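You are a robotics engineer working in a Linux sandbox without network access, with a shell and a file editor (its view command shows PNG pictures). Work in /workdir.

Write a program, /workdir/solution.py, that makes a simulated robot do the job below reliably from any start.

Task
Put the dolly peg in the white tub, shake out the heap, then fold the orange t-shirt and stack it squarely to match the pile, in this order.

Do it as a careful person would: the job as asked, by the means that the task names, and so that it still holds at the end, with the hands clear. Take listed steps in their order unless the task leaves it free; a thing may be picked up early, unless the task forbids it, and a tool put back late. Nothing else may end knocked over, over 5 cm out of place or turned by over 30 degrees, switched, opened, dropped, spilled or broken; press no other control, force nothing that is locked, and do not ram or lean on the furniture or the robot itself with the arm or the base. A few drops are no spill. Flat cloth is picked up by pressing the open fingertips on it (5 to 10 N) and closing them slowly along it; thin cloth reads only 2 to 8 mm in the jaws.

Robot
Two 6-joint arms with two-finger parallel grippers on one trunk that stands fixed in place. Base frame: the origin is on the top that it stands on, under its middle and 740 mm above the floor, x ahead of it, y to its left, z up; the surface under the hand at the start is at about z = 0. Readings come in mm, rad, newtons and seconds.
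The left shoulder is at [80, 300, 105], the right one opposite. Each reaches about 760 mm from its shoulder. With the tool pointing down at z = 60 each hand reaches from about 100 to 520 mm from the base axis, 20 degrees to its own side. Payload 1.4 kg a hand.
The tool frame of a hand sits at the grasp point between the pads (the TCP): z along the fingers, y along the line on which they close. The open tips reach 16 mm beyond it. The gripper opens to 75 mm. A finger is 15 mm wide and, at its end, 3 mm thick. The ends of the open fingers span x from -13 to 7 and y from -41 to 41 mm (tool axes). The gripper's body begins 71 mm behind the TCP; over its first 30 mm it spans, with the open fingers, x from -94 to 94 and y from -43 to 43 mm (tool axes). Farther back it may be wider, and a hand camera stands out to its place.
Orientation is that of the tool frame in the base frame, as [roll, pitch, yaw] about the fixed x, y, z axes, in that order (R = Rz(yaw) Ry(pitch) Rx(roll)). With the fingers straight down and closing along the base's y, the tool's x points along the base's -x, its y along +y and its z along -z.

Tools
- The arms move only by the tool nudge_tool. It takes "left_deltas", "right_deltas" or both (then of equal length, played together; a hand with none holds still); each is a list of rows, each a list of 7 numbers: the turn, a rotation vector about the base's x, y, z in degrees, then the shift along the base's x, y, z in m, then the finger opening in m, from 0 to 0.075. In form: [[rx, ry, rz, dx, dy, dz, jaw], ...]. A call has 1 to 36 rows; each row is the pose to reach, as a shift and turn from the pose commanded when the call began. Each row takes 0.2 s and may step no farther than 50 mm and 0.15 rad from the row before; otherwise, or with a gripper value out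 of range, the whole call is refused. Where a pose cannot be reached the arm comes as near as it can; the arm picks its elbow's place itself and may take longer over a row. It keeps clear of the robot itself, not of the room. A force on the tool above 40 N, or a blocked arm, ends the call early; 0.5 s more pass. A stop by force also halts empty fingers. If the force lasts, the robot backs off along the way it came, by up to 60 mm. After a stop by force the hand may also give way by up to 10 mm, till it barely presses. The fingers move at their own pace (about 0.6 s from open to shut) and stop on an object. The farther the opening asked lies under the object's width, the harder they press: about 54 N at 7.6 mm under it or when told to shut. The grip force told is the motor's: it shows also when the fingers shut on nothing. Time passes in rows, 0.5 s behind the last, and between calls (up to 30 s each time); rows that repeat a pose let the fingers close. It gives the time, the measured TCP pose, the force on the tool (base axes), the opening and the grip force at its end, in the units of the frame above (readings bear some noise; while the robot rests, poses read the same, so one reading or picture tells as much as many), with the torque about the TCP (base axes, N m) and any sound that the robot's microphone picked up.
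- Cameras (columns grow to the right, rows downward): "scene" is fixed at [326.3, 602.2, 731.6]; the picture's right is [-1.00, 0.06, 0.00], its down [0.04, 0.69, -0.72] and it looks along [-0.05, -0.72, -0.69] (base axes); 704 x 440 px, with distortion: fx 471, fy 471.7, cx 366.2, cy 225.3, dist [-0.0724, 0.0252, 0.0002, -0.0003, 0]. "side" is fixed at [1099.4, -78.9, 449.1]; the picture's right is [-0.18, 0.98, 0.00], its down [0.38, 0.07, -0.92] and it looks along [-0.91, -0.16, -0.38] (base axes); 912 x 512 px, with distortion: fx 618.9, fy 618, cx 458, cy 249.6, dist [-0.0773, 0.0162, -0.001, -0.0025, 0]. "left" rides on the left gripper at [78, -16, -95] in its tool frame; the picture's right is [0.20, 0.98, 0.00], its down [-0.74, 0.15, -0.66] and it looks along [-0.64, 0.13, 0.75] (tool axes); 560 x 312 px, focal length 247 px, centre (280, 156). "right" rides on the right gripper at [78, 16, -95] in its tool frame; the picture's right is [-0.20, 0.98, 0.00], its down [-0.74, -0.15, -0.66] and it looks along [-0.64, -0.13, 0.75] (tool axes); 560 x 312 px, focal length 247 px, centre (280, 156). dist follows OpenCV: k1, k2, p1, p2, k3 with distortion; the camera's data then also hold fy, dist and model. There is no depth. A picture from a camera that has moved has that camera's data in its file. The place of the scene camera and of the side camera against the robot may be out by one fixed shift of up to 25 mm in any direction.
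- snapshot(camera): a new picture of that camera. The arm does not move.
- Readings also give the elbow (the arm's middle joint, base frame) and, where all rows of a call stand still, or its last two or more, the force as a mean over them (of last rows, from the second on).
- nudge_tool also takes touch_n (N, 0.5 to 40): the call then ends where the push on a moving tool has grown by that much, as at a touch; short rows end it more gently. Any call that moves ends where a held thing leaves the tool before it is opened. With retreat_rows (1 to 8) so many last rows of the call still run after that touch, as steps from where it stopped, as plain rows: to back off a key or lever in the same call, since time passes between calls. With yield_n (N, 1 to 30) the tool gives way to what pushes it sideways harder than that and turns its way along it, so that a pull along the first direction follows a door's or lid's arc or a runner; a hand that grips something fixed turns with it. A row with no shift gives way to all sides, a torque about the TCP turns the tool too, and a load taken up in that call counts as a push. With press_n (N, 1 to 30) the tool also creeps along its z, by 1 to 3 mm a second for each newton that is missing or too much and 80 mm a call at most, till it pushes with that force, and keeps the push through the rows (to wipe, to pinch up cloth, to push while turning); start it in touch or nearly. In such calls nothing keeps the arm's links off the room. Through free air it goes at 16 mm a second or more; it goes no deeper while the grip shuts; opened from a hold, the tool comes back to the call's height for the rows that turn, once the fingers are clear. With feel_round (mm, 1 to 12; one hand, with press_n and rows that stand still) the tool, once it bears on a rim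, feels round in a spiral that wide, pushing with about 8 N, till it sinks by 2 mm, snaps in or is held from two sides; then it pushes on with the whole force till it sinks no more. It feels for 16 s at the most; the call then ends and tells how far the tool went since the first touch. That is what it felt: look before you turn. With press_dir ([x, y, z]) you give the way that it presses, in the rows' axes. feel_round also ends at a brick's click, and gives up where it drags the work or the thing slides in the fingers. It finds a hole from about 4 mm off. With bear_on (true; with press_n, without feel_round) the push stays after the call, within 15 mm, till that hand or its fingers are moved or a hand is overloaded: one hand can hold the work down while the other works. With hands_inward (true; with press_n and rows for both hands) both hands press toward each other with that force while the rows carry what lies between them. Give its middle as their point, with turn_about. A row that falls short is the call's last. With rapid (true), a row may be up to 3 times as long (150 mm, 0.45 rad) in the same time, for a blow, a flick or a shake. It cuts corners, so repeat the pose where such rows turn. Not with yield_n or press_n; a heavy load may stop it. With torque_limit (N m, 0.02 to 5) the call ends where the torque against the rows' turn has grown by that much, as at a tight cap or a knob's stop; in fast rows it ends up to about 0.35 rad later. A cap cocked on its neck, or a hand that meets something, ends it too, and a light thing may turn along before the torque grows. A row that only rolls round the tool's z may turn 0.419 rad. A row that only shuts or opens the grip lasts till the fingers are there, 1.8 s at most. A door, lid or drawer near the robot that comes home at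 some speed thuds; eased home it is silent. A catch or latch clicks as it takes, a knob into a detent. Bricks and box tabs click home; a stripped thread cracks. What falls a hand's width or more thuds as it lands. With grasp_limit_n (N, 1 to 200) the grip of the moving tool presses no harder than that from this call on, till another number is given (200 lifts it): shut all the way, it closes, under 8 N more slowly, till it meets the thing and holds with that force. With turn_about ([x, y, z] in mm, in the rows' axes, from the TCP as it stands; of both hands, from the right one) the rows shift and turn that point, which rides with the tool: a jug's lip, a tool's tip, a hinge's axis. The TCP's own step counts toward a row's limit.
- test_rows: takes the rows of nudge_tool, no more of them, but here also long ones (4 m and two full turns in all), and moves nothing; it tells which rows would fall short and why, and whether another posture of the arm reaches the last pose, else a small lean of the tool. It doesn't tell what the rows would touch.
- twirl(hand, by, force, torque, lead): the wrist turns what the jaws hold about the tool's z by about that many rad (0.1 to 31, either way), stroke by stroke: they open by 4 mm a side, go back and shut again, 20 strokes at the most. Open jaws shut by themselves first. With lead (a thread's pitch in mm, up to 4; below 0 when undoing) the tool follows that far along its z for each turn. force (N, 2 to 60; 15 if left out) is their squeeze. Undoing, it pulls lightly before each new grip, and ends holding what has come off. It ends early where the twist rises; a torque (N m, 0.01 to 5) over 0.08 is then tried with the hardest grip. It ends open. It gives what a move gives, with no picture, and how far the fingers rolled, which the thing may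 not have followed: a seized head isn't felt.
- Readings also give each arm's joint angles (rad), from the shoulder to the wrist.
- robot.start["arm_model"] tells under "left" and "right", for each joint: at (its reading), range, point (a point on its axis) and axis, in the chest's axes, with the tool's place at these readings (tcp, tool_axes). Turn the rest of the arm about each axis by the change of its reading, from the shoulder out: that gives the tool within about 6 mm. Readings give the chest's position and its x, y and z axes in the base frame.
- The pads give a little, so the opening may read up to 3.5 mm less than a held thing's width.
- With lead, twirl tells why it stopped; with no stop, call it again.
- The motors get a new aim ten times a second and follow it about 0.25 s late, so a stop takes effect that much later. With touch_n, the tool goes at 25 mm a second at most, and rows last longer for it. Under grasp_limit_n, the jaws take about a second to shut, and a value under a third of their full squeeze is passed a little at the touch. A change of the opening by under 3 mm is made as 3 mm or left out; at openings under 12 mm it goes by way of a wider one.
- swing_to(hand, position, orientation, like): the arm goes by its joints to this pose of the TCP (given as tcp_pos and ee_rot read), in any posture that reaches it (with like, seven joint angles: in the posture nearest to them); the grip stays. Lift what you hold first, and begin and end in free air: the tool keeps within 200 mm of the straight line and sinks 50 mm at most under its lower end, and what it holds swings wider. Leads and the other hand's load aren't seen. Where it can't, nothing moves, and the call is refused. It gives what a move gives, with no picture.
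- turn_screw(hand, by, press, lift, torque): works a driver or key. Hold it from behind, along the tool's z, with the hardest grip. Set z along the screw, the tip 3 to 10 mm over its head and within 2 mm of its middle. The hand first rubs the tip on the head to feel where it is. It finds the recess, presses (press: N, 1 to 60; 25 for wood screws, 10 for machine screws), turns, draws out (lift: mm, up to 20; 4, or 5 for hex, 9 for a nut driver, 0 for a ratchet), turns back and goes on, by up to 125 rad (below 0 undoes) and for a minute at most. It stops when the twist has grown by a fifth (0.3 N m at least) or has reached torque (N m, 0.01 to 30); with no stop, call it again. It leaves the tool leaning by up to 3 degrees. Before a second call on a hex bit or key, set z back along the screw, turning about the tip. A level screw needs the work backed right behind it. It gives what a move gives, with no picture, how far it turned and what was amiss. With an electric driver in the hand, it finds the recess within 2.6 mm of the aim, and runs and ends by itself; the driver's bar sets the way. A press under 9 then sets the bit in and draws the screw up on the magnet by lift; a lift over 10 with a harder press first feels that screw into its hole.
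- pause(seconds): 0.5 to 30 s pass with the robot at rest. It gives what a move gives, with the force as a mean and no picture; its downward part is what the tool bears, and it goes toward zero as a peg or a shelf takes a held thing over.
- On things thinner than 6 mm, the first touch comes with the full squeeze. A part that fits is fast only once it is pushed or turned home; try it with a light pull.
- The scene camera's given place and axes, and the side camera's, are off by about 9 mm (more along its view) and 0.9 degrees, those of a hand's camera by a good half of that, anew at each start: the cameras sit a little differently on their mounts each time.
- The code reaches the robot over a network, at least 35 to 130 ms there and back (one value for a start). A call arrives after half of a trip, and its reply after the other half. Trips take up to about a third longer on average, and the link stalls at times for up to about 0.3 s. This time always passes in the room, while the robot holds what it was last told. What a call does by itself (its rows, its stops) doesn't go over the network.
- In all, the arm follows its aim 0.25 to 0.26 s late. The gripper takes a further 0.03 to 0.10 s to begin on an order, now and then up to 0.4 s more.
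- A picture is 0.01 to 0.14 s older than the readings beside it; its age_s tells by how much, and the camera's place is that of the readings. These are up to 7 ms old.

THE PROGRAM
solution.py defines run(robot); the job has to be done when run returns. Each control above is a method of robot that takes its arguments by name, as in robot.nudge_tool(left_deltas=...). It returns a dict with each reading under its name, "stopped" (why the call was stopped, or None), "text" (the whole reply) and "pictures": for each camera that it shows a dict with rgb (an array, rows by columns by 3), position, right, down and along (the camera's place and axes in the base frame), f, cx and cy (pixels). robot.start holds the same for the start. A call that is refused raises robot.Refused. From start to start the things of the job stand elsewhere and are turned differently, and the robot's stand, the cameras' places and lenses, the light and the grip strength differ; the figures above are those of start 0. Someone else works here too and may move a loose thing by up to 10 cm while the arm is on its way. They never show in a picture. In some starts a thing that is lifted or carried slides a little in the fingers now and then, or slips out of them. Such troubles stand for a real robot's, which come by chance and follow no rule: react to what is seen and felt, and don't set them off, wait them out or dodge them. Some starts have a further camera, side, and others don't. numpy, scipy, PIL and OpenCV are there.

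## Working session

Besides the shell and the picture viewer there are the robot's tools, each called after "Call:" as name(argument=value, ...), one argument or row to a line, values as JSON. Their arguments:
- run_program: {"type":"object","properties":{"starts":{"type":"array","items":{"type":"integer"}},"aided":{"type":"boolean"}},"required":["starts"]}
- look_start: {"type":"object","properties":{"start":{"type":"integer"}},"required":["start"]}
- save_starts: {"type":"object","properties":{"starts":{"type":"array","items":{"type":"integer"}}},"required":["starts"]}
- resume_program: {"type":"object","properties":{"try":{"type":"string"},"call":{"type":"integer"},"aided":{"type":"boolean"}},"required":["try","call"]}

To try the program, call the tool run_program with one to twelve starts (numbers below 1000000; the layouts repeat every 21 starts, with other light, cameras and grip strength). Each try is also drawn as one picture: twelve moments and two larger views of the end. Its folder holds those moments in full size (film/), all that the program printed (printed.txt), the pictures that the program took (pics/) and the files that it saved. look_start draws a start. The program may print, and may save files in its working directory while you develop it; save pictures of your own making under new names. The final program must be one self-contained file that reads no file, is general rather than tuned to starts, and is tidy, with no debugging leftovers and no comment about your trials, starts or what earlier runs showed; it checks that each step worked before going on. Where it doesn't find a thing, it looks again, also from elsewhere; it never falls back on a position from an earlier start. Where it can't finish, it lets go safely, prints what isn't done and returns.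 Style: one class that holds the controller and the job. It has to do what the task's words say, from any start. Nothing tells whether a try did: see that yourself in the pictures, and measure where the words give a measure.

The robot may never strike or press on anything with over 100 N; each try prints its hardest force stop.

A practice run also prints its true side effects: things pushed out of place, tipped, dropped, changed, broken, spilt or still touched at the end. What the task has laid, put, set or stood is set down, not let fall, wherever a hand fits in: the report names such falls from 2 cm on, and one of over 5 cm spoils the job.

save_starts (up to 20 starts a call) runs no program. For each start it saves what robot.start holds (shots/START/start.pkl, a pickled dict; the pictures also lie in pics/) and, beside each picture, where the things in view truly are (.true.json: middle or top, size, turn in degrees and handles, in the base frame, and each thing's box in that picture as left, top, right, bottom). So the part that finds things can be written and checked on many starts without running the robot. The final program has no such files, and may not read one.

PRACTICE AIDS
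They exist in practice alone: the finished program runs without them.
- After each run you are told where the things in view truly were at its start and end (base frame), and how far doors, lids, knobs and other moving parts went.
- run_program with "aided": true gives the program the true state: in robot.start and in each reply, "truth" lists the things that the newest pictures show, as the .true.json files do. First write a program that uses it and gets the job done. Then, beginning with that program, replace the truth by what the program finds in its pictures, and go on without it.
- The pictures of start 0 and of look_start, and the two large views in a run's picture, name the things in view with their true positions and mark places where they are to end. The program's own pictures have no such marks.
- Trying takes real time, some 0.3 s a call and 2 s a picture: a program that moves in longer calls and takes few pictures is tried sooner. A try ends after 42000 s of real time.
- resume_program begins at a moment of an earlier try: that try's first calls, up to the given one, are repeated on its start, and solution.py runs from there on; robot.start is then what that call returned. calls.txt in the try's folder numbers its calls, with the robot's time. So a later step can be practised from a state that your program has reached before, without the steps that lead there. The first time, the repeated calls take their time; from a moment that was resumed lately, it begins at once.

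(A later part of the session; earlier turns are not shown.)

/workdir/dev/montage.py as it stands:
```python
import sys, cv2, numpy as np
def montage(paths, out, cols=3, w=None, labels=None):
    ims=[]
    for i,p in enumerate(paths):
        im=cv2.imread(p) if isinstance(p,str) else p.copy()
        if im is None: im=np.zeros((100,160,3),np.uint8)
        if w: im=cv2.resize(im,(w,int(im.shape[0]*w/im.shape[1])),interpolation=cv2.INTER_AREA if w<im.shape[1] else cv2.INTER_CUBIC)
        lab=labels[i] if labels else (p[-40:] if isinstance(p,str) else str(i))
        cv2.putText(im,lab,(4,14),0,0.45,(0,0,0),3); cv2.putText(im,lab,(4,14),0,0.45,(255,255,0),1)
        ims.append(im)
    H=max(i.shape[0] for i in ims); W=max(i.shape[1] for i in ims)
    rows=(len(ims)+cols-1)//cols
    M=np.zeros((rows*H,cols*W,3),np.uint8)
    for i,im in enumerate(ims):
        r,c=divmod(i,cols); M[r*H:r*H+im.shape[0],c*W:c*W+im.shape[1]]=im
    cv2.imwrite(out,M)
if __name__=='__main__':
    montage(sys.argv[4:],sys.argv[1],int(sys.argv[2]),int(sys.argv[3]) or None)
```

View /workdir/view/m1.png

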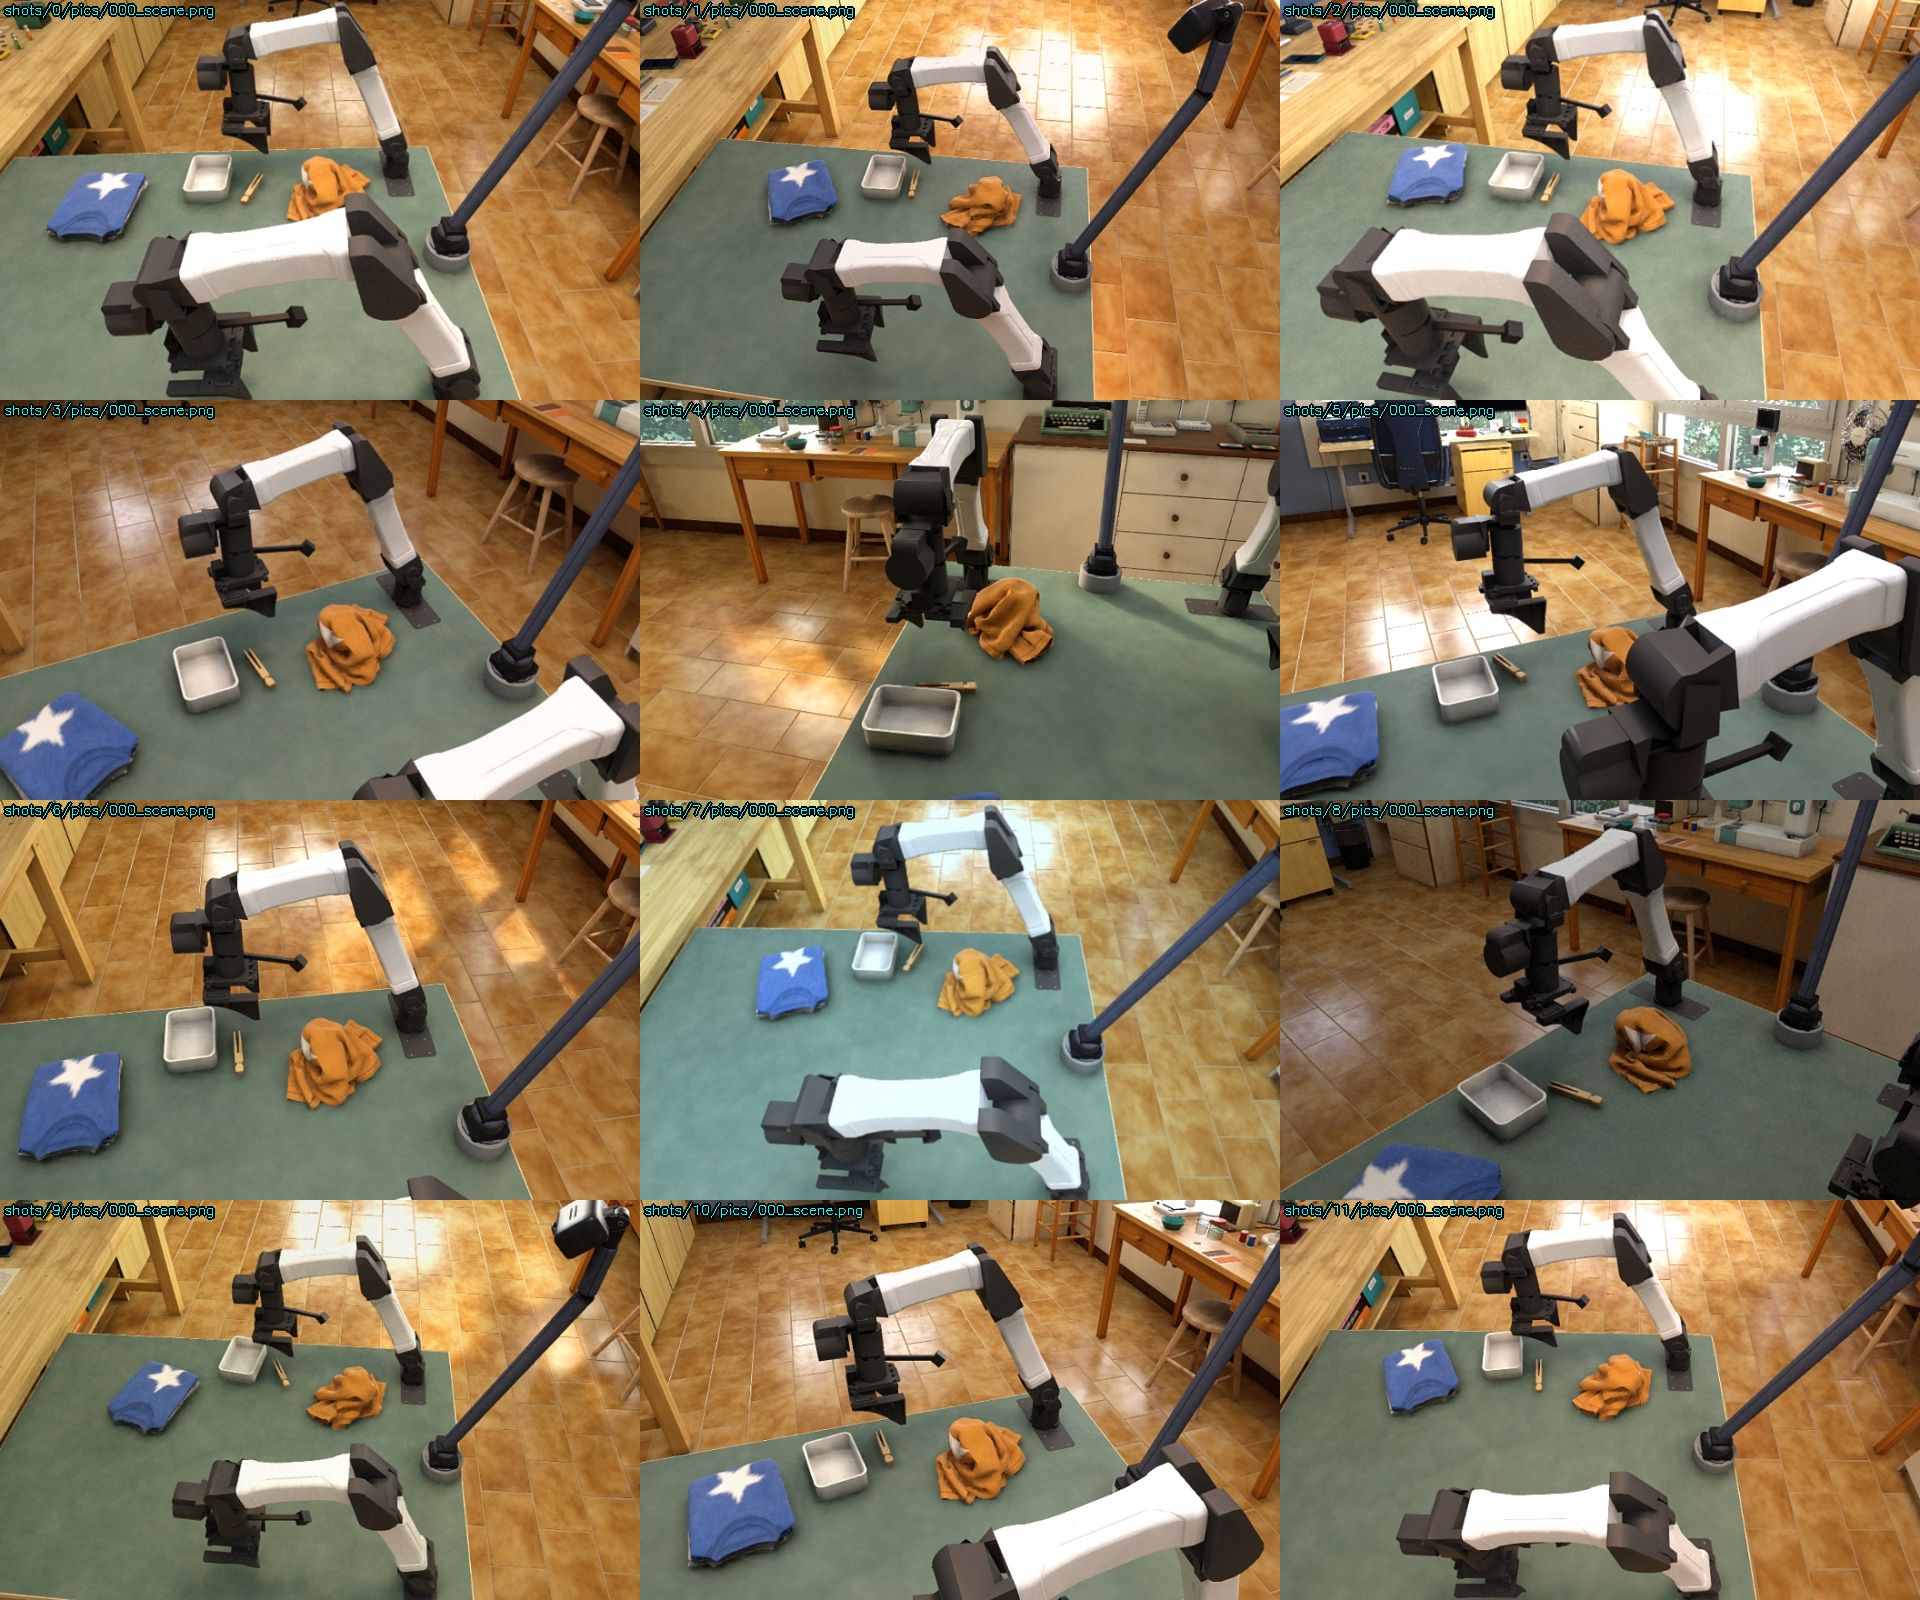

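View /workdir/view/m2.png

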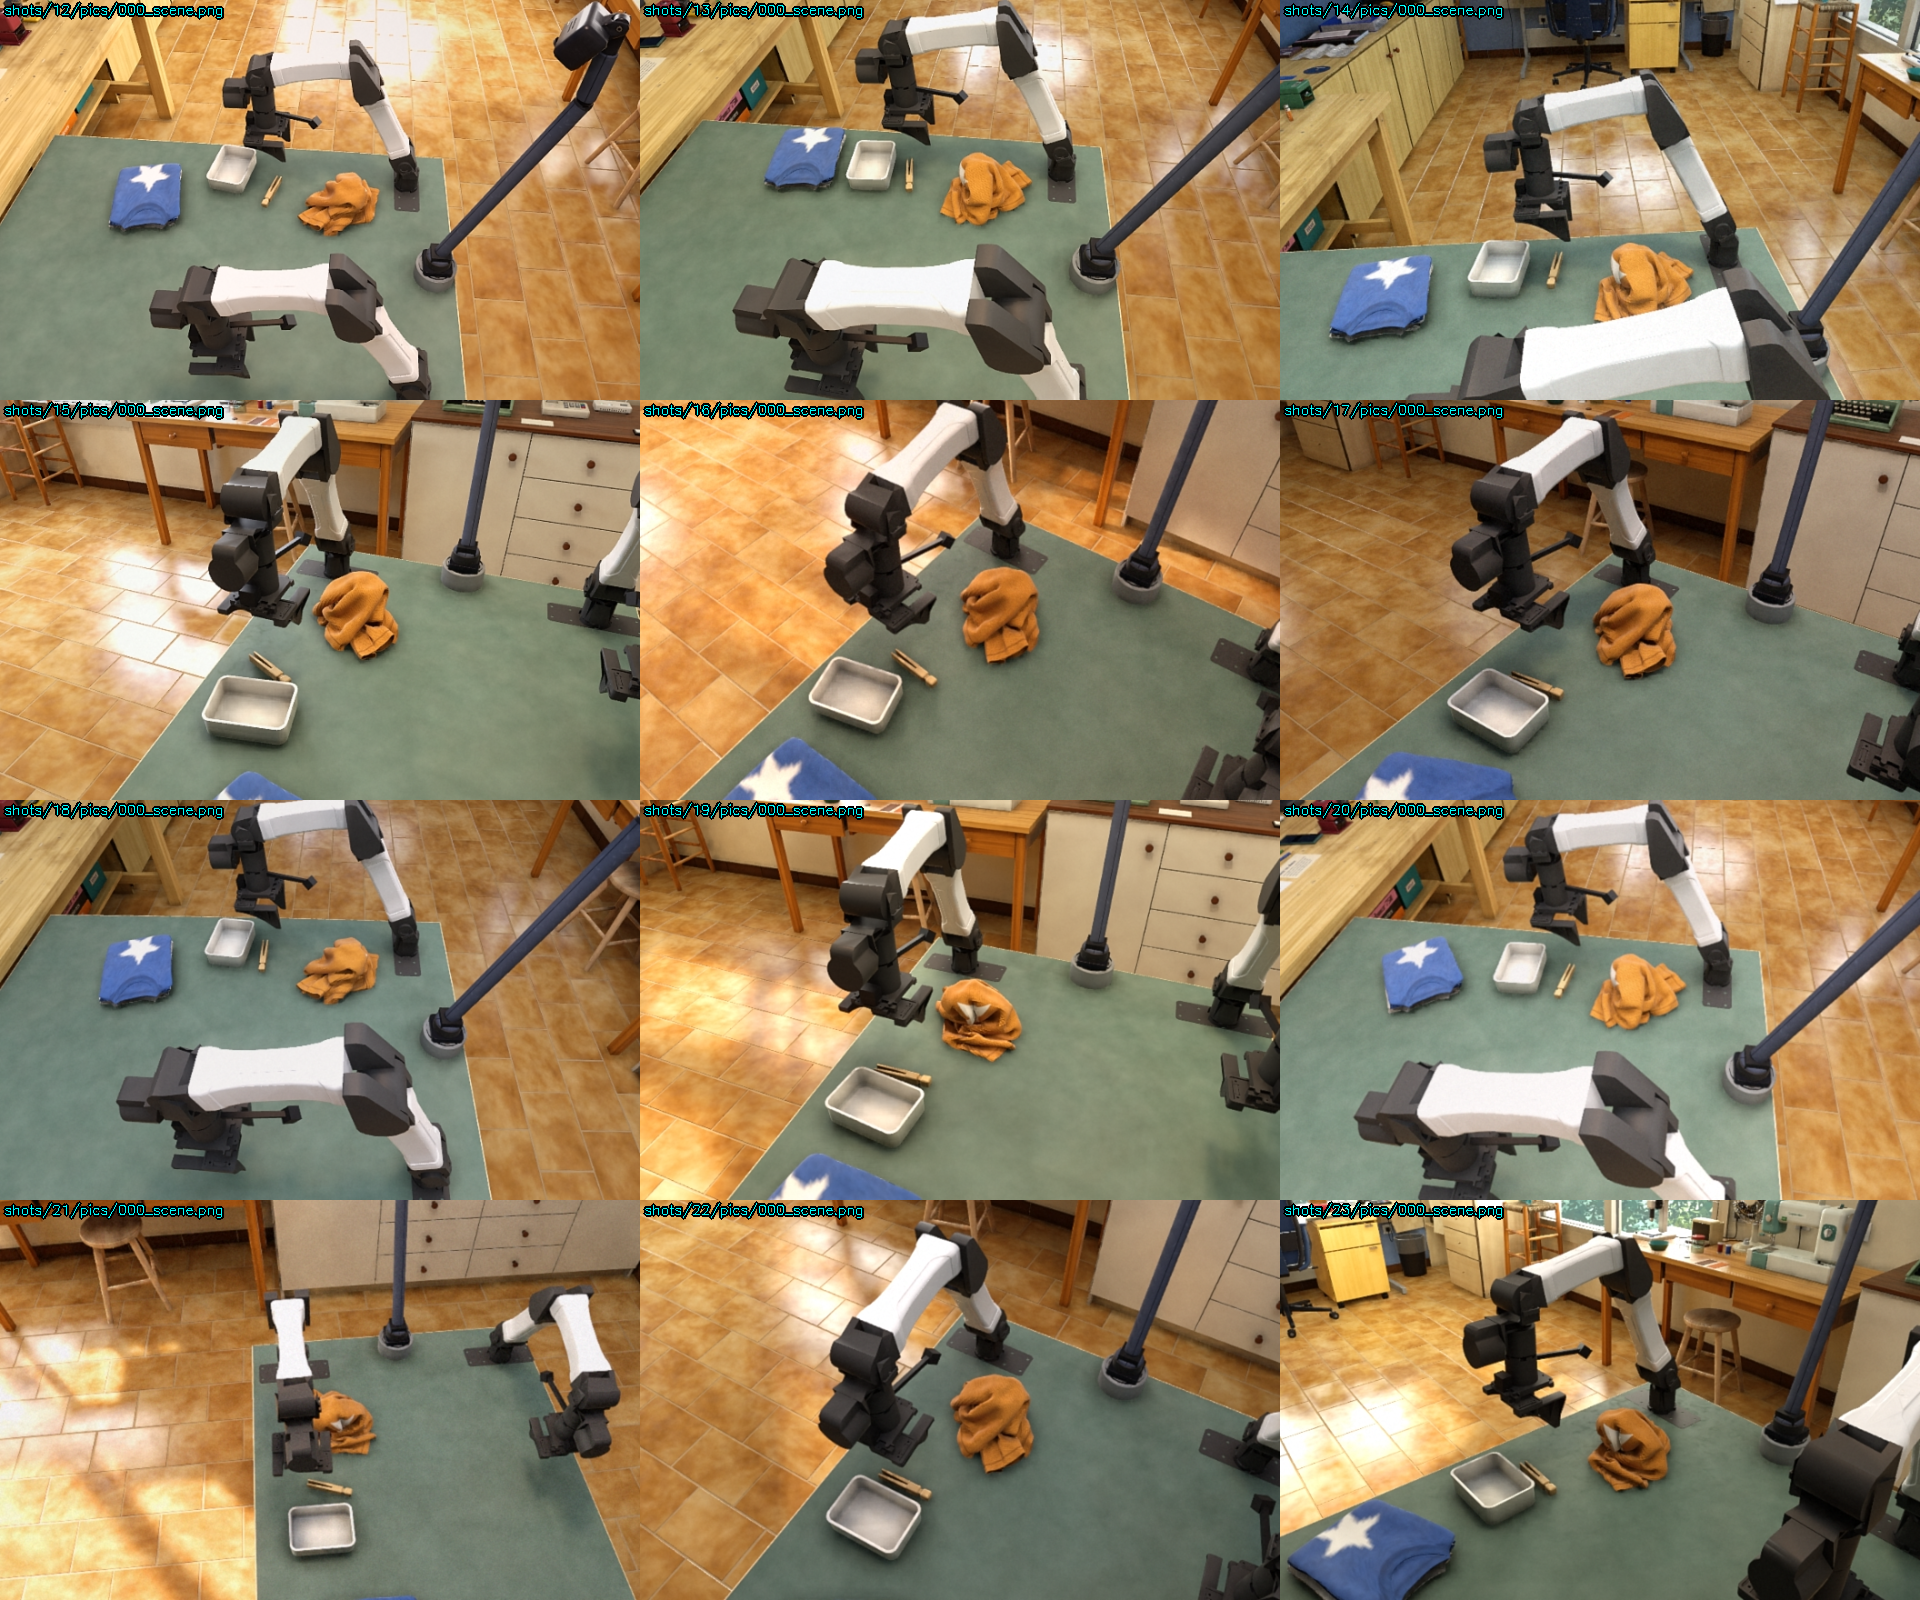

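```bash
cd /workdir; cat > solution.py <<'EOF'
import time, os, sys, numpy as np
def show(r):
    print({k:(v if k not in('pictures','text','arm_model') else (list(v) if k=='pictures' else '..')) for k,v in r.items()})
def run(robot):
    print(os.getcwd(), sys.version, [a for a in dir(robot) if not a.startswith('_')])
    t=time.time()
    rows=[[0,0,0,0,0,0.02*(i+1),0.075] for i in range(6)]
    r=robot.nudge_tool(left_deltas=rows,right_deltas=rows); print(time.time()-t); show(r); print(r['text'])
    t=time.time()
    r=robot.snapshot(camera='right'); print(time.time()-t); print(r['text']); print(list(r))
    t=time.time()
    r=robot.test_rows(right_deltas=[[0,-60,0,0.35,0.0,-0.15,0.075]]); print(time.time()-t); show(r); print(r['text'])
    t=time.time()
    r=robot.pause(seconds=3); print(time.time()-t); print(r['text'])
EOF
```

```text
(no output)
```

Call:
run_program(
  starts=[0],
  aided=true,
)

```text
start 0: the program ran to its end; ended at 5 s after 4 calls; force stops 0; side effects: none; picture: runs/003_start0/film.png
truly, at the start (base frame, mm): dolly peg middle [442.0, -236.0, 9.0], turned -20.0 degrees; dolly tub top [552.0, -265.0, 4.0], turned -1.0 degrees; orange t-shirt middle [254.0, -203.0, 32.0], its own corners (two of the hem, then the upper outer ends) [[250.0, -124.0, 1.0], [259.0, -196.0, 1.0], [156.0, -252.0, 1.0], [331.0, -148.0, 1.0]], the middle of its top edge [232.0, -287.0, 5.0], 21% lying open; white tub middle [552.0, -265.0, 23.0], turned -1.0 degrees; folded blue t-shirt middle [807.0, -180.0, 31.0], turned -5.0 degrees; folded white t-shirt middle [819.0, -182.0, 10.0], turned -7.0 degrees
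truly, at the end (base frame, mm): dolly peg middle [442.0, -236.0, 9.0], turned -20.0 degrees; dolly tub top [552.0, -265.0, 4.0], turned -1.0 degrees; orange t-shirt middle [254.0, -203.0, 32.0], its own corners (two of the hem, then the upper outer ends) [[250.0, -124.0, 1.0], [259.0, -196.0, 1.0], [156.0, -252.0, 1.0], [331.0, -148.0, 1.0]], the middle of its top edge [232.0, -287.0, 5.0], 21% lying open; white tub middle [552.0, -265.0, 23.0], turned -1.0 degrees; folded blue t-shirt middle [807.0, -180.0, 31.0], turned -5.0 degrees

right_ee_rot: [3.128, -0.004, 3.133]
right_contact_force: [-3.6, 0.9, -2.7]
right_wrist_torque: [0.0, -0.03, -0.04]
right_grip_width: 75.1
right_gripper_force: 0.1
right_joint angles: [0.01, 0.452, 0.0, 1.183, 1.51, 1.557, 0.019]
right_elbow: [195.0, -298.0, 341.9]
right hand out of reach, approached as far as the arm can: row 2 (row 2: joint 4 at its end (1 is at the shoulder); short by 12.0 mm and 0.0 rad)
left joints allow a turn about the tool's z of: [2.094, -2.094]
right joints allow a turn about the tool's z of: [2.094, -2.094]
chest position: [-0.2, 0.2, 105.2]
chest axes: [[1.0, 0.0, 0.0], [0.0, 1.0, 0.0], [0.0, 0.0, 1.0]]
0.4250905513763428
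taken
['stopped', 'text', 'taken', 'truth', 'pictures']
0.08900332450866699
{'stopped': None, 'text': '..', 'every row is in reach': '', 'truth': [{'name': 'dolly peg', 'centre': [442.0, -236.0, 9.0], 'size': [17.0, 110.0, 17.0], 'yaw': -20.0, 'tilt': 0, 'foot_top_z': [0.0, 17.0]}, {'name': 'dolly tub', 'top': [552.0, -265.0, 4.0], 'size': [94.0, 134.0], 'yaw': -1.0}, {'name': 'orange t-shirt', 'centre': [254.0, -203.0, 32.0], 'corners': [[210.0, -301.0, 2.0], [354.0, -133.0, 4.0], [306.0, -102.0, 3.0], [137.0, -251.0, 8.0]], 'top_z': 111.0, 'own_corners': [[250.0, -124.0, 1.0], [259.0, -196.0, 1.0], [156.0, -252.0, 1.0], [331.0, -148.0, 1.0]], 'lies_open': 0.21, 'neck': [232.0, -287.0, 5.0]}, {'name': 'white tub', 'centre': [552.0, -265.0, 23.0], 'size': [100.0, 140.0, 45.0], 'yaw': -1.0, 'tilt': 0, 'foot_top_z': [0.0, 45.0]}, {'name': 'folded blue t-shirt', 'centre': [807.0, -180.0, 31.0], 'size': [189.0, 229.0, 21.0], 'yaw': -5.0, 'tilt': 0, 'foot_top_z': [21.0, 42.0]}], 'pictures': []}
every row is in reach
2.5978329181671143
time_s: 4.6
left_tcp_pos: [403.7, 293.1, 144.1]
left_ee_rot: [-3.124, 0.032, -3.133]
left_contact_force: [-4.8, -0.6, -2.9]
left_mean force: [-5.18, -0.14, -2.93]
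left_wrist_torque: [-0.02, -0.15, 0.02]
left_grip_width: 75.1
left_gripper_force: 0.0
left_joint angles: [0.01, 0.435, 0.0, 1.213, 1.464, 1.555, 0.019]
left_elbow: [191.0, 298.9, 344.0]
right_tcp_pos: [397.2, -293.0, 147.1]
right_ee_rot: [3.128, -0.01, 3.133]
right_contact_force: [-3.8, 0.2, -1.3]
right_mean force: [-3.19, -0.05, -2.16]
right_wrist_torque: [-0.03, -0.05, -0.03]
right_grip_width: 75.1
right_gripper_force: 0.1
right_joint angles: [0.01, 0.452, 0.0, 1.182, 1.518, 1.557, 0.019]
right_elbow: [195.0, -298.0, 341.9]
chest position: [-0.2, 0.2, 105.2]
chest axes: [[1.0, 0.0, 0.0], [0.0, 1.0, 0.0], [0.0, 0.0, 1.0]]
```

```bash
cd /workdir; ls -R runs; cut -c1-700 runs/003_start0/printed.txt | head -40; cat runs/003_start0/calls.txt
```

```text
runs:
003_start0

runs/003_start0:
calls.txt
film
film.png
pics
printed.txt
solution.py

runs/003_start0/film:
00_0s.png
01_0s.png
02_0s.png
03_0s.png
04_0s.png
05_0s.png
06_5s.png
07_5s.png
08_5s.png
09_5s.png
10_5s.png
11_5s.png

runs/003_start0/pics:
000_left.json
000_left.png
000_right.json
000_right.png
000_scene.json
000_scene.png
000_side.json
000_side.png
002_right.json
002_right.png
/workdir/runs/003_start0 3.13.15 (main, Aug  5 2026, 12:25:43) [GCC 15.3.0] ['Refused', 'start']
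0.9235928058624268
{'stopped': None, 'text': '..', 'time_s': 0.9, 'left_tcp_pos': [403.4, 293.0, 143.9], 'left_ee_rot': [-3.124, 0.03, -3.133], 'left_contact_force': [-5.0, 0.1, -2.3], 'left_wrist_torque': [-0.01, -0.13, 0.01], 'left_grip_width': 75.1, 'left_gripper_force': 0.0, 'left_joint angles': [0.01, 0.435, 0.0, 1.213, 1.464, 1.555, 0.019], 'left_elbow': [191.2, 298.9, 345.0], 'right_tcp_pos': [398.6, -293.0, 146.5], 'right_ee_rot': [3.128, -0.004, 3.133], 'right_contact_force': [-3.6, 0.9, -2.7], 'right_wrist_torque': [0.0, -0.03, -0.04], 'right_grip_width': 75.1, 'right_gripper_force': 0.1, 'right_joint angles': [0.01, 0.452, 0.0, 1.183, 1.51, 1.557, 0.019], 'right_elbow': [195.0, -298.0, 341.9], 'righ
time_s: 0.9
left_tcp_pos: [403.4, 293.0, 143.9]
left_ee_rot: [-3.124, 0.03, -3.133]
left_contact_force: [-5.0, 0.1, -2.3]
left_wrist_torque: [-0.01, -0.13, 0.01]
left_grip_width: 75.1
left_gripper_force: 0.0
left_joint angles: [0.01, 0.435, 0.0, 1.213, 1.464, 1.555, 0.019]
left_elbow: [191.2, 298.9, 345.0]
right_tcp_pos: [398.6, -293.0, 146.5]
right_ee_rot: [3.128, -0.004, 3.133]
right_contact_force: [-3.6, 0.9, -2.7]
right_wrist_torque: [0.0, -0.03, -0.04]
right_grip_width: 75.1
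right_gripper_force: 0.1
right_joint angles: [0.01, 0.452, 0.0, 1.183, 1.51, 1.557, 0.019]
right_elbow: [195.0, -298.0, 341.9]
right hand out of reach, approached as far as the arm can: row 2 (row 2: joint 4 at its end (1 is at the shoulder); short by 12.0 mm and 0.0 rad)
left joints allow a turn about the tool's z of: [2.094, -2.094]
right joints allow a turn about the tool's z of: [2.094, -2.094]
chest position: [-0.2, 0.2, 105.2]
chest axes: [[1.0, 0.0, 0.0], [0.0, 1.0, 0.0], [0.0, 0.0, 1.0]]
0.4250905513763428
taken
['stopped', 'text', 'taken', 'truth', 'pictures']
0.08900332450866699
{'stopped': None, 'text': '..', 'every row is in reach': '', 'truth': [{'name': 'dolly peg', 'centre': [442.0, -236.0, 9.0], 'size': [17.0, 110.0, 17.0], 'yaw': -20.0, 'tilt': 0, 'foot_top_z': [0.0, 17.0]}, {'name': 'dolly tub', 'top': [552.0, -265.0, 4.0], 'size': [94.0, 134.0], 'yaw': -1.0}, {'name': 'orange t-shirt', 'centre': [254.0, -203.0, 32.0], 'corners': [[210.0, -301.0, 2.0], [354.0, -133.0, 4.0], [306.0, -102.0, 3.0], [137.0, -251.0, 8.0]], 'top_z': 111.0, 'own_corners': [[250.0, -124.0, 1.0], [259.0, -196.0, 1.0], [156.0, -252.0, 1.0], [331.0, -148.0, 1.0]], 'lies_open': 0.21, 'neck': [232.0, -287.0, 5.0]}, {'name': 'white tub', 'centre': [552.0, -265.0, 23.0], 'size': [100.0, 14
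every row is in reach
2.5978329181671143
time_s: 4.6
left_tcp_pos: [403.7, 293.1, 144.1]
left_ee_rot: [-3.124, 0.032, -3.133]
left_contact_force: [-4.8, -0.6, -2.9]
left_mean force: [-5.18, -0.14, -2.93]
left_wrist_torque: [-0.02, -0.15, 0.02]
left_grip_width: 75.1
left_gripper_force: 0.0
1 0.9 s nudge_tool
2 1.0 s snapshot
3 1.0 s test_rows
4 4.6 s pause
```

```bash
cd /workdir; cat > dev/kin.py <<'EOF'
import numpy as np
from scipy.spatial.transform import Rotation as Rot
PI=np.pi
SIDE={'left':1,'right':-1}
L1,L2,BEND,L3,L4,OFF=264.0,252.3,0.2402,74.4,165.5,44.0
LO=np.array([-2.583,-1.535,0.035,-1.535,0.035,-2.059]); HI=np.array([3.019,2.059,3.054,1.535,3.106,2.059])
def Rz(a): c,s=np.cos(a),np.sin(a); return np.array([[c,-s,0],[s,c,0],[0,0,1.]])
def Ry(a): c,s=np.cos(a),np.sin(a); return np.array([[c,0,s],[0,1.,0],[-s,0,c]])
def Rx(a): c,s=np.cos(a),np.sin(a); return np.array([[1.,0,0],[0,c,-s],[0,s,c]])
def fk(hand,q):
    s=SIDE[hand]; A=Rz(-s*q[0]); phi=q[1]+q[2]+q[3]; f=q[1]+q[2]-BEND
    p5=np.array([20+L1*np.sin(q[1])+L2*np.sin(f)+L3*np.sin(phi),0,L1*np.cos(q[1])+L2*np.cos(f)+L3*np.cos(phi)])
    R=A@Ry(phi)@Rx(-s*(q[4]-PI/2))@Rz(-s*q[5])
    return np.array([60,300*s,105])+A@p5+R@np.array([OFF,0,L4]),R
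def ik(hand,p,R):
    s=SIDE[hand]; w=np.asarray(p,float)-R@np.array([OFF,0,L4])-np.array([60,300*s,105])
    psi=np.arctan2(w[1],w[0]); M=Rz(-psi)@R
    b=np.arcsin(np.clip(-M[1,2],-1,1)); phi=np.arctan2(M[0,2],M[2,2])
    if phi<-PI/4: phi+=2*PI
    c=np.arctan2(M[1,0],M[1,1])
    r=np.hypot(w[0],w[1])-20-L3*np.sin(phi); z=w[2]-L3*np.cos(phi)
    k=(r*r+z*z-L1*L1-L2*L2)/(2*L1*L2)
    if abs(k)>1: return None
    e=np.arccos(k); q2=np.arctan2(r,z)-np.arctan2(L2*np.sin(e),L1+L2*np.cos(e)); q3=e+BEND
    return np.array([-s*psi,q2,q3,phi-q2-q3,PI/2-s*b,-s*c])
def margin(hand,p,R):
    q=ik(hand,p,R)
    if q is None: return -1
    return min((q-LO).min(),(HI-q).min(),q[2]-BEND-0.15)
EOF
python3 - <<'EOF'
import sys; sys.path.insert(0,'/workdir/dev')
from kin import *
import pickle
np.set_printoptions(precision=3,suppress=True)
for i in (0,1,5,9,30):
    s=pickle.load(open(f'/workdir/shots/{i}/start.pkl','rb'))
    for h in SIDE:
        q=np.delete(np.array(s['arm_model'][h]['at']),2)
        p,R=fk(h,q)
        print(h,p-s[h+'_tcp_pos'],np.abs(R-Rot.from_euler('xyz',s[h+'_ee_rot']).as_matrix()).max(),ik(h,p,R)-q,s[h+'_tcp_pos'],s['chest position'])
EOF
```

```text
left [ 0.103 -0.106  0.292] 0.001112250505935981 [-0. -0.  0. -0.  0. -0.] [397.8, 293.3, 104.2] [-0.2, 0.2, 105.2]
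right [0.048 0.151 0.442] 0.0008908977275374208 [-0. -0.  0. -0.  0. -0.] [398.3, -293.4, 121.5] [-0.2, 0.2, 105.2]
left [-0.079  0.072  0.356] 0.000485570120039051 [ 0.  0.  0. -0.  0.  0.] [397.5, 293.4, 113.0] [-0.1, 0.1, 105.0]
right [ 0.171 -0.217  0.405] 0.0011316849283122517 [-0. -0.  0. -0.  0. -0.] [398.5, -293.2, 121.6] [-0.1, 0.1, 105.0]
left [0.027 0.122 0.327] 0.00048360693429569043 [-0.  0. -0.  0.  0. -0.] [397.7, 293.0, 113.6] [0.1, -0.1, 104.9]
right [ 0.009 -0.075  0.362] 0.0009452856591730882 [ 0. -0.  0. -0.  0.  0.] [397.9, -293.2, 121.4] [0.1, -0.1, 104.9]
left [ 0.17  -0.064  0.47 ] 0.0012338440042575548 [-0. -0.  0. -0.  0. -0.] [397.7, 293.0, 113.0] [-0.0, 0.2, 105.0]
right [0.047 0.073 0.428] 0.0008333584590946644 [ 0.  0.  0. -0.  0.  0.] [399.1, -293.5, 121.3] [-0.0, 0.2, 105.0]
left [ 0.146 -0.071  0.44 ] 0.0004328261913390044 [-0. -0.  0. -0.  0. -0.] [397.6, 293.0, 113.0] [-0.1, 0.2, 104.9]
right [0.047 0.073 0.228] 0.0005175545553351944 [ 0.  0.  0. -0.  0.  0.] [399.1, -293.5, 121.5] [-0.1, 0.2, 104.9]
```

```bash
cd /workdir; sed -i 's/74.4,165.5,44.0/74.4,165.9,44.0/' dev/kin.py; cat > dev/lib.py <<'EOF'
import numpy as np, cv2, time, pickle, os, sys
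from kin import *
from scipy.optimize import least_squares
np.set_printoptions(precision=2,suppress=True,linewidth=200)
HANDS=('left','right')
def cam_in_tool(hand):
    s=SIDE[hand]
    r=np.array([0.2*s,0.98,0]); a=np.array([-0.64,0.13*s,0.755]); r/=np.linalg.norm(r); a-=r*(a@r); a/=np.linalg.norm(a)
    return np.array([78,-16*s,-95.]),np.stack([r,np.cross(a,r),a],1)
def look_q(hand,pos,target,q0=None,w=300):
    t,C=cam_in_tool(hand); pos=np.array(pos,float); target=np.array(target,float)
    def res(q):
        p,R=fk(hand,q); c=p+R@t; d=target-c; d/=np.linalg.norm(d)
        return np.r_[c-pos,w*(R@C[:,2]-d),10*(q-qs)]
    best=None
    for qs in ([q0] if q0 is not None else [[0.5,0.2,1.0,1.3,1.0,1.6],[0.5,0.2,1.0,1.3,2.1,-1.6],[0.5,0.2,1.0,1.3,2.1,1.6],[0.5,0.2,1.0,1.3,1.0,-1.6]]):
        qs=np.array(qs); lo=LO+0.08; lo[2]=0.45
        r=least_squares(res,np.clip(qs,lo+.01,HI-.09),bounds=(lo,HI-0.08))
        if best is None or r.cost<best.cost: best=r
    return best.x
def down(hand,p,tilt=0,jaw_yaw=None,lean_yaw=None):
    """tool tilted outward by tilt; tool -x heading lean_yaw"""
    s=SIDE[hand]
    a=np.arctan2(p[1]-300*s,p[0]-60) if lean_yaw is None else lean_yaw
    return Rz(a)@Ry(PI-tilt)
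class Bot:
    def __init__(s,robot,state=None):
        s.robot=robot; s.r=robot.start; s.cmd={}; s.jaw={}; s.n=0; s.hist={}
        for h in HANDS: s.sync(h); s.jaw[h]=75. if s.r[h+'_grip_width']>70 else 0.
        if state:
            run,call=state; s.cmd,s.jaw=pickle.load(open(f'/workdir/runs/{run}/state.pkl','rb'))[call]; s.n=call
        s.t0=time.time()
    def pose(s,h): return np.array(s.r[h+'_tcp_pos']),Rot.from_euler('xyz',s.r[h+'_ee_rot']).as_matrix()
    def sync(s,h): s.cmd[h]=s.pose(h)
    def note(s):
        s.n+=1; s.hist[s.n]=(dict(s.cmd),dict(s.jaw)); pickle.dump(s.hist,open('state.pkl','wb'))
    def snap(s,*cams):
        out=[]
        for c in cams:
            r=s.robot.snapshot(camera=c); s.note(); out.append(r['pictures'][c]); s.truth=r.get('truth')
            print(f'[{s.n}] snap',c)
        return out
    def shirt(s):
        for t in (s.truth or []):
            if t['name'].startswith('orange'): print('   ',{k:v for k,v in t.items() if k in('own_corners','neck','lies_open','top_z')}); return t
    def pause(s,t):
        s.r=s.robot.pause(seconds=t); s.note(); s.show('pause')
    def show(s,tag,hands=HANDS):
        r=s.r; txt=f"[{s.n}] {tag} t={r['time_s']} real={time.time()-s.t0:.0f} stop={r['stopped']}"
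        for h in hands:
            p,R=s.pose(h); e=Rot.from_matrix(R@s.cmd[h][1].T).as_rotvec(degrees=True)
            txt+=f" | {h[0]} p={p} err={p-s.cmd[h][0]} {e.round(1)} F={r[h+'_contact_force']} w={r[h+'_grip_width']}"
        print(txt)
        for l in r['text'].split('\n'):
            if not l.startswith(('left_','right_','time_s','chest','left joints','right joints')): print('     >',l)
    def play(s,paths,tag='',**kw):
        n=max(len(v) for v in paths.values())
        paths={h:list(v)+[v[-1]]*(n-len(v)) for h,v in paths.items()}
        for i in range(0,n,36):
            args={}
            for h,v in paths.items():
                p0,R0=s.cmd[h]
                args[h+'_deltas']=[[*Rot.from_matrix(R@R0.T).as_rotvec(degrees=True).tolist(),*((p-p0)/1000).tolist(),float(j)/1000] for p,R,j in v[i:i+36]]
            s.r=s.robot.nudge_tool(**args,**kw)
            for h,v in paths.items():
                p,R,j=v[i:i+36][-1]; s.cmd[h]=(np.array(p,float),R); s.jaw[h]=j
            bad=s.r['stopped'] or 'out of reach' in s.r['text']
            s.n+=1; s.show(tag,list(paths)); s.n-=1
            if bad or 'press_n' in kw:
                for h in paths: s.sync(h)
            s.note()
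            if bad: break
        return s.r
    def seg(s,h,a,b,n,joint,ease=False):
        (p0,R0,j0),(p1,R1,j1)=a,b; out=[]
        if joint: q0,q1=ik(h,p0,R0),ik(h,p1,R1)
        rv=Rot.from_matrix(R1@R0.T).as_rotvec()
        for k in range(1,n+1):
            u=k/n
            if ease: u=(1-np.cos(PI*u))/2
            p,R=fk(h,q0+u*(q1-q0)) if joint else (p0+u*(p1-p0),Rot.from_rotvec(u*rv).as_matrix()@R0)
            out.append((p,R,j0+u*(j1-j0)))
        return out
    def go(s,tag='',joint=False,step=40,turn=0.13,hold=0,n=1,ease=False,kw={},**tg):
        """tg: hand=(p,R[,jaw]) or list of those"""
        tg={h:(v if isinstance(v,list) else [v]) for h,v in tg.items()}
        last={h:(*s.cmd[h],s.jaw[h]) for h in tg}; paths={h:[] for h in tg}; n0=n
        for i in range(max(len(v) for v in tg.values())):
            nxt={}
            for h,v in tg.items():
                w=v[min(i,len(v)-1)]
                nxt[h]=(last[h][0] if w[0] is None else np.array(w[0],float),last[h][1] if w[1] is None else w[1],w[2] if len(w)>2 else last[h][2])
            n=n0
            while True:
                sg={h:s.seg(h,last[h],nxt[h],n,joint,ease) for h in tg}; ok=True
                for h in tg:
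                    w=[last[h]]+sg[h]
                    for a,b in zip(w,w[1:]):
                        if np.linalg.norm(a[0]-b[0])>step or Rot.from_matrix(a[1]@b[1].T).magnitude()>turn: ok=False
                if ok: break
                n+=1
            for h in tg: paths[h]+=sg[h]
            last=nxt
        for h in tg:
            m=min(margin(h,p,R) for p,R,j in paths[h])
            if m<0.01: print('  !! margin',h,round(m,3))
            paths[h]+=[paths[h][-1]]*hold
        return s.play(paths,tag,**kw)
    def grip(s,hold=2,n=1,kw={},**jaws):
        return s.go('grip',hold=hold,n=n,kw=kw,**{h:(None,None,j) for h,j in jaws.items()})
def project(pic,P):
    P=np.asarray(P,float); d=P-pic['position']; z=d@pic['along']; x=d@pic['right']/z; y=d@pic['down']/z
    if 'dist' in pic:
        k1,k2,p1,p2,k3=pic['dist']; r2=np.minimum(x*x+y*y,1.5); g=1+r2*(k1+r2*(k2+r2*k3))
        x,y=x*g+2*p1*x*y+p2*(r2+2*x*x),y*g+p1*(r2+2*y*y)+2*p2*x*y
    u=pic['cx']+pic['f']*x; v=pic['cy']+pic.get('fy',pic['f'])*y
    return np.stack([np.where(z>1,u,-1e4),np.where(z>1,v,-1e4)],-1)
def ortho(pic,z=0,res=1.5,x=(0,950),y=(-450,450)):
    X,Y=np.meshgrid(np.arange(x[1],x[0],-res),np.arange(y[1],y[0],-res),indexing='ij')
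    uv=project(pic,np.stack([X,Y,0*X+z],-1)).astype(np.float32)-0.5
    return cv2.remap(pic['rgb'],uv[...,0],uv[...,1],cv2.INTER_LINEAR)
def load(run,name):
    import json
    b=f'/workdir/runs/{run}/pics/{name}'
    p={k:(np.array(v) if isinstance(v,list) else v) for k,v in json.load(open(b+'.json')).items()}
    p['rgb']=cv2.imread(b+'.png')[...,::-1].copy(); return p
def grid(im,res=1.5,x=(0,950),y=(-450,450)):
    im=im.copy()
    for X in range(int(np.ceil(x[0]/100))*100,x[1],100):
        for Y in range(int(np.ceil(y[0]/100))*100,y[1],100):
            c=(int((y[1]-Y)/res),int((x[1]-X)/res)); cv2.drawMarker(im,c,(255,255,255),0,5,1)
            if Y==0: cv2.putText(im,str(X),(2,c[1]),0,0.35,(255,255,0),1)
            if X==100: cv2.putText(im,str(Y),(c[0]-10,im.shape[0]-4),0,0.35,(255,255,0),1)
    return im
EOF
cat > solution.py <<'EOF'
import sys; sys.path.insert(0,'/workdir/dev')
from lib import *
def run(robot):
    b=Bot(robot)
    ql=look_q('left',(380,130,460),(400,50,0)); qr=look_q('right',(380,-250,460),(420,-200,0))
    print(ql,qr,fk('left',ql)[0],fk('right',qr)[0])
    b.go(joint=True,left=fk('left',ql),right=fk('right',qr),hold=2)
    b.snap('left','right','scene','side'); print(b.truth)
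    pl=np.array([350,300,250.]); p=np.array([240,-200,160.])
    b.go(joint=True,left=(pl,down('left',pl,0.6)),right=(p,down('right',p)))
    b.go(right=((240,-200,50),None),hold=2,step=25)
    b.grip(right=0,hold=4)
    b.go(right=((240,-200,160),None),step=25)
    p=np.array([380,-50,550.])
    b.go(joint=True,right=(p,down('right',p,1.4)),hold=4)
    b.snap('scene','side'); b.shirt()
EOF
cd dev; python3 -c "
from lib import *
for h,a,t in (('left',(380,130,460),(400,50,0)),('right',(380,-250,460),(420,-200,0))):
    q=look_q(h,a,t); p,R=fk(h,q); tt,C=cam_in_tool(h); print(q,p,p+R@tt,R@C)
p=np.array([380,-50,550.]);print(ik('right',p,down('right',p,1.4)))
"
```

```text
[0.12 0.15 1.19 1.45 0.73 1.8 ] [385.56 106.76 338.3 ] [379.98 129.81 459.97] [[-0.99 -0.15  0.04]
 [-0.16  0.97 -0.17]
 [-0.02 -0.18 -0.98]]
[-0.26 -0.02  1.36  1.45  0.78  1.83] [ 391.86 -234.78  337.48] [ 380.18 -249.67  459.98] [[ 0.84 -0.54  0.09]
 [-0.54 -0.83  0.11]
 [ 0.01 -0.14 -0.99]]
None
```

```bash
cd /workdir; sed -i "s/p=np.array(\[380,-50,550.\])/p=np.array([380,-50,530.])/; s/down('right',p,1.4)/down('right',p,1.75)/" solution.py; cd dev;  python3 -c "
from lib import *
p=np.array([380,-50,530.]);print(ik('right',p,down('right',p,1.75)))
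"
```

```text
[ 0.66 -0.18  1.28  0.3   1.57  0.  ]
```

Call:
run_program(
  starts=[0],
  aided=true,
)

```text
start 0: the program ran to its end; ended at 21 s after 12 calls; force stops 0; side effects: star tee is still touched; picture: runs/004_start0/film.png
truly, at the start (base frame, mm): dolly peg middle [442.0, -236.0, 9.0], turned -20.0 degrees; dolly tub top [552.0, -265.0, 4.0], turned -1.0 degrees; orange t-shirt middle [254.0, -203.0, 32.0], its own corners (two of the hem, then the upper outer ends) [[250.0, -124.0, 1.0], [259.0, -196.0, 1.0], [156.0, -252.0, 1.0], [331.0, -148.0, 1.0]], the middle of its top edge [232.0, -287.0, 5.0], 21% lying open; white tub middle [552.0, -265.0, 23.0], turned -1.0 degrees; folded blue t-shirt middle [807.0, -180.0, 31.0], turned -5.0 degrees; folded white t-shirt middle [819.0, -182.0, 10.0], turned -7.0 degrees
truly, at the end (base frame, mm): dolly peg middle [442.0, -236.0, 9.0], turned -20.0 degrees; dolly tub top [552.0, -265.0, 4.0], turned -1.0 degrees; orange t-shirt middle [405.0, -15.0, 486.0], its own corners (two of the hem, then the upper outer ends) [[389.0, 36.0, 441.0], [427.0, 14.0, 502.0], [434.0, -6.0, 379.0], [373.0, 39.0, 374.0]], the middle of its top edge [483.0, -40.0, 423.0], 14% lying open
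[0.12 0.15 1.19 1.45 0.73 1.8 ] [-0.26 -0.02  1.36  1.45  0.78  1.83] [385.56 106.76 338.3 ] [ 391.86 -234.78  337.48]
[1]  t=4.6 real=3 stop=None | l p=[393.2 110.5 324.7] err=[  7.64   3.74 -13.6 ] [1.7 0.2 0.4] F=[-0.1, 0.6, -1.5] w=75.1 | r p=[ 396.8 -235.4  335.6] err=[ 4.94 -0.62 -1.88] [-1.6 -1.1  0.8] F=[2.9, -0.1, 2.2] w=75.1
[2] snap left
[3] snap right
[4] snap scene
[5] snap side
[{'name': 'dolly peg', 'centre': [442.0, -236.0, 9.0], 'size': [17.0, 110.0, 17.0], 'yaw': -20.0, 'tilt': 0, 'foot_top_z': [0.0, 17.0]}, {'name': 'dolly tub', 'top': [552.0, -265.0, 4.0], 'size': [94.0, 134.0], 'yaw': -1.0}, {'name': 'orange t-shirt', 'centre': [254.0, -203.0, 32.0], 'corners': [[210.0, -301.0, 2.0], [354.0, -133.0, 4.0], [306.0, -102.0, 3.0], [137.0, -251.0, 8.0]], 'top_z': 111.0, 'own_corners': [[250.0, -124.0, 1.0], [259.0, -196.0, 1.0], [156.0, -252.0, 1.0], [331.0, -148.0, 1.0]], 'lies_open': 0.21, 'neck': [232.0, -287.0, 5.0]}, {'name': 'white tub', 'centre': [552.0, -265.0, 23.0], 'size': [100.0, 140.0, 45.0], 'yaw': -1.0, 'tilt': 0, 'foot_top_z': [0.0, 45.0]}]
[6]  t=9.7 real=9 stop=None | l p=[348.9 294.4 248.5] err=[-1.1 -5.6 -1.5] [-1.8  1.1  0.2] F=[2.7, -1.6, 2.2] w=75.1 | r p=[ 243.  -195.9  160. ] err=[3.  4.1 0. ] [ 0.9  0.6 -2.1] F=[3.1, 0.7, 1.6] w=75.1
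[7]  t=11.6 real=19 stop=None | r p=[ 239.5 -199.4   56.7] err=[-0.5  0.6  6.7] [ 0.6  0.2 -1.1] F=[-0.8, -0.5, 2.4] w=75.1
[8] grip t=14.8 real=56 stop=None | r p=[ 240.8 -199.3   55. ] err=[0.8 0.7 5. ] [ 0.5 -0.2 -0.8] F=[1.3, -0.4, 2.5] w=8.2
[9]  t=16.3 real=75 stop=None | r p=[ 244.5 -198.2  151.4] err=[ 4.5  1.8 -8.6] [ 0.4 -0.1 -0.7] F=[0.7, -0.2, -2.3] w=8.2
[10]  t=20.4 real=124 stop=None | r p=[389.7 -48.  506.8] err=[  9.7   2.  -23.2] [-2.   3.9 -0.5] F=[0.8, -1.3, -2.9] w=8.2
[11] snap scene
[12] snap side
    {'top_z': 581.0, 'own_corners': [[389.0, 36.0, 441.0], [427.0, 14.0, 502.0], [434.0, -5.0, 379.0], [373.0, 39.0, 374.0]], 'lies_open': 0.14, 'neck': [483.0, -40.0, 423.0]}
```

```bash
cd /workdir; ls runs/004_start0/pics/*.png; python3 dev/montage.py view/a.png 2 800 runs/004_start0/pics/002_left.png runs/004_start0/pics/003_right.png runs/004_start0/pics/011_scene.png runs/004_start0/pics/012_side.png
```

```text
runs/004_start0/pics/000_left.png
runs/004_start0/pics/000_right.png
runs/004_start0/pics/000_scene.png
runs/004_start0/pics/000_side.png
runs/004_start0/pics/002_left.png
runs/004_start0/pics/003_right.png
runs/004_start0/pics/004_scene.png
runs/004_start0/pics/005_side.png
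runs/004_start0/pics/013_scene.png
runs/004_start0/pics/014_side.png[ WARN:0@0.020] global loadsave.cpp:275 findDecoder imread_('runs/004_start0/pics/011_scene.png'): can't open/read file: check file path/integrity
[ WARN:0@0.021] global loadsave.cpp:275 findDecoder imread_('runs/004_start0/pics/012_side.png'): can't open/read file: check file path/integrity
```

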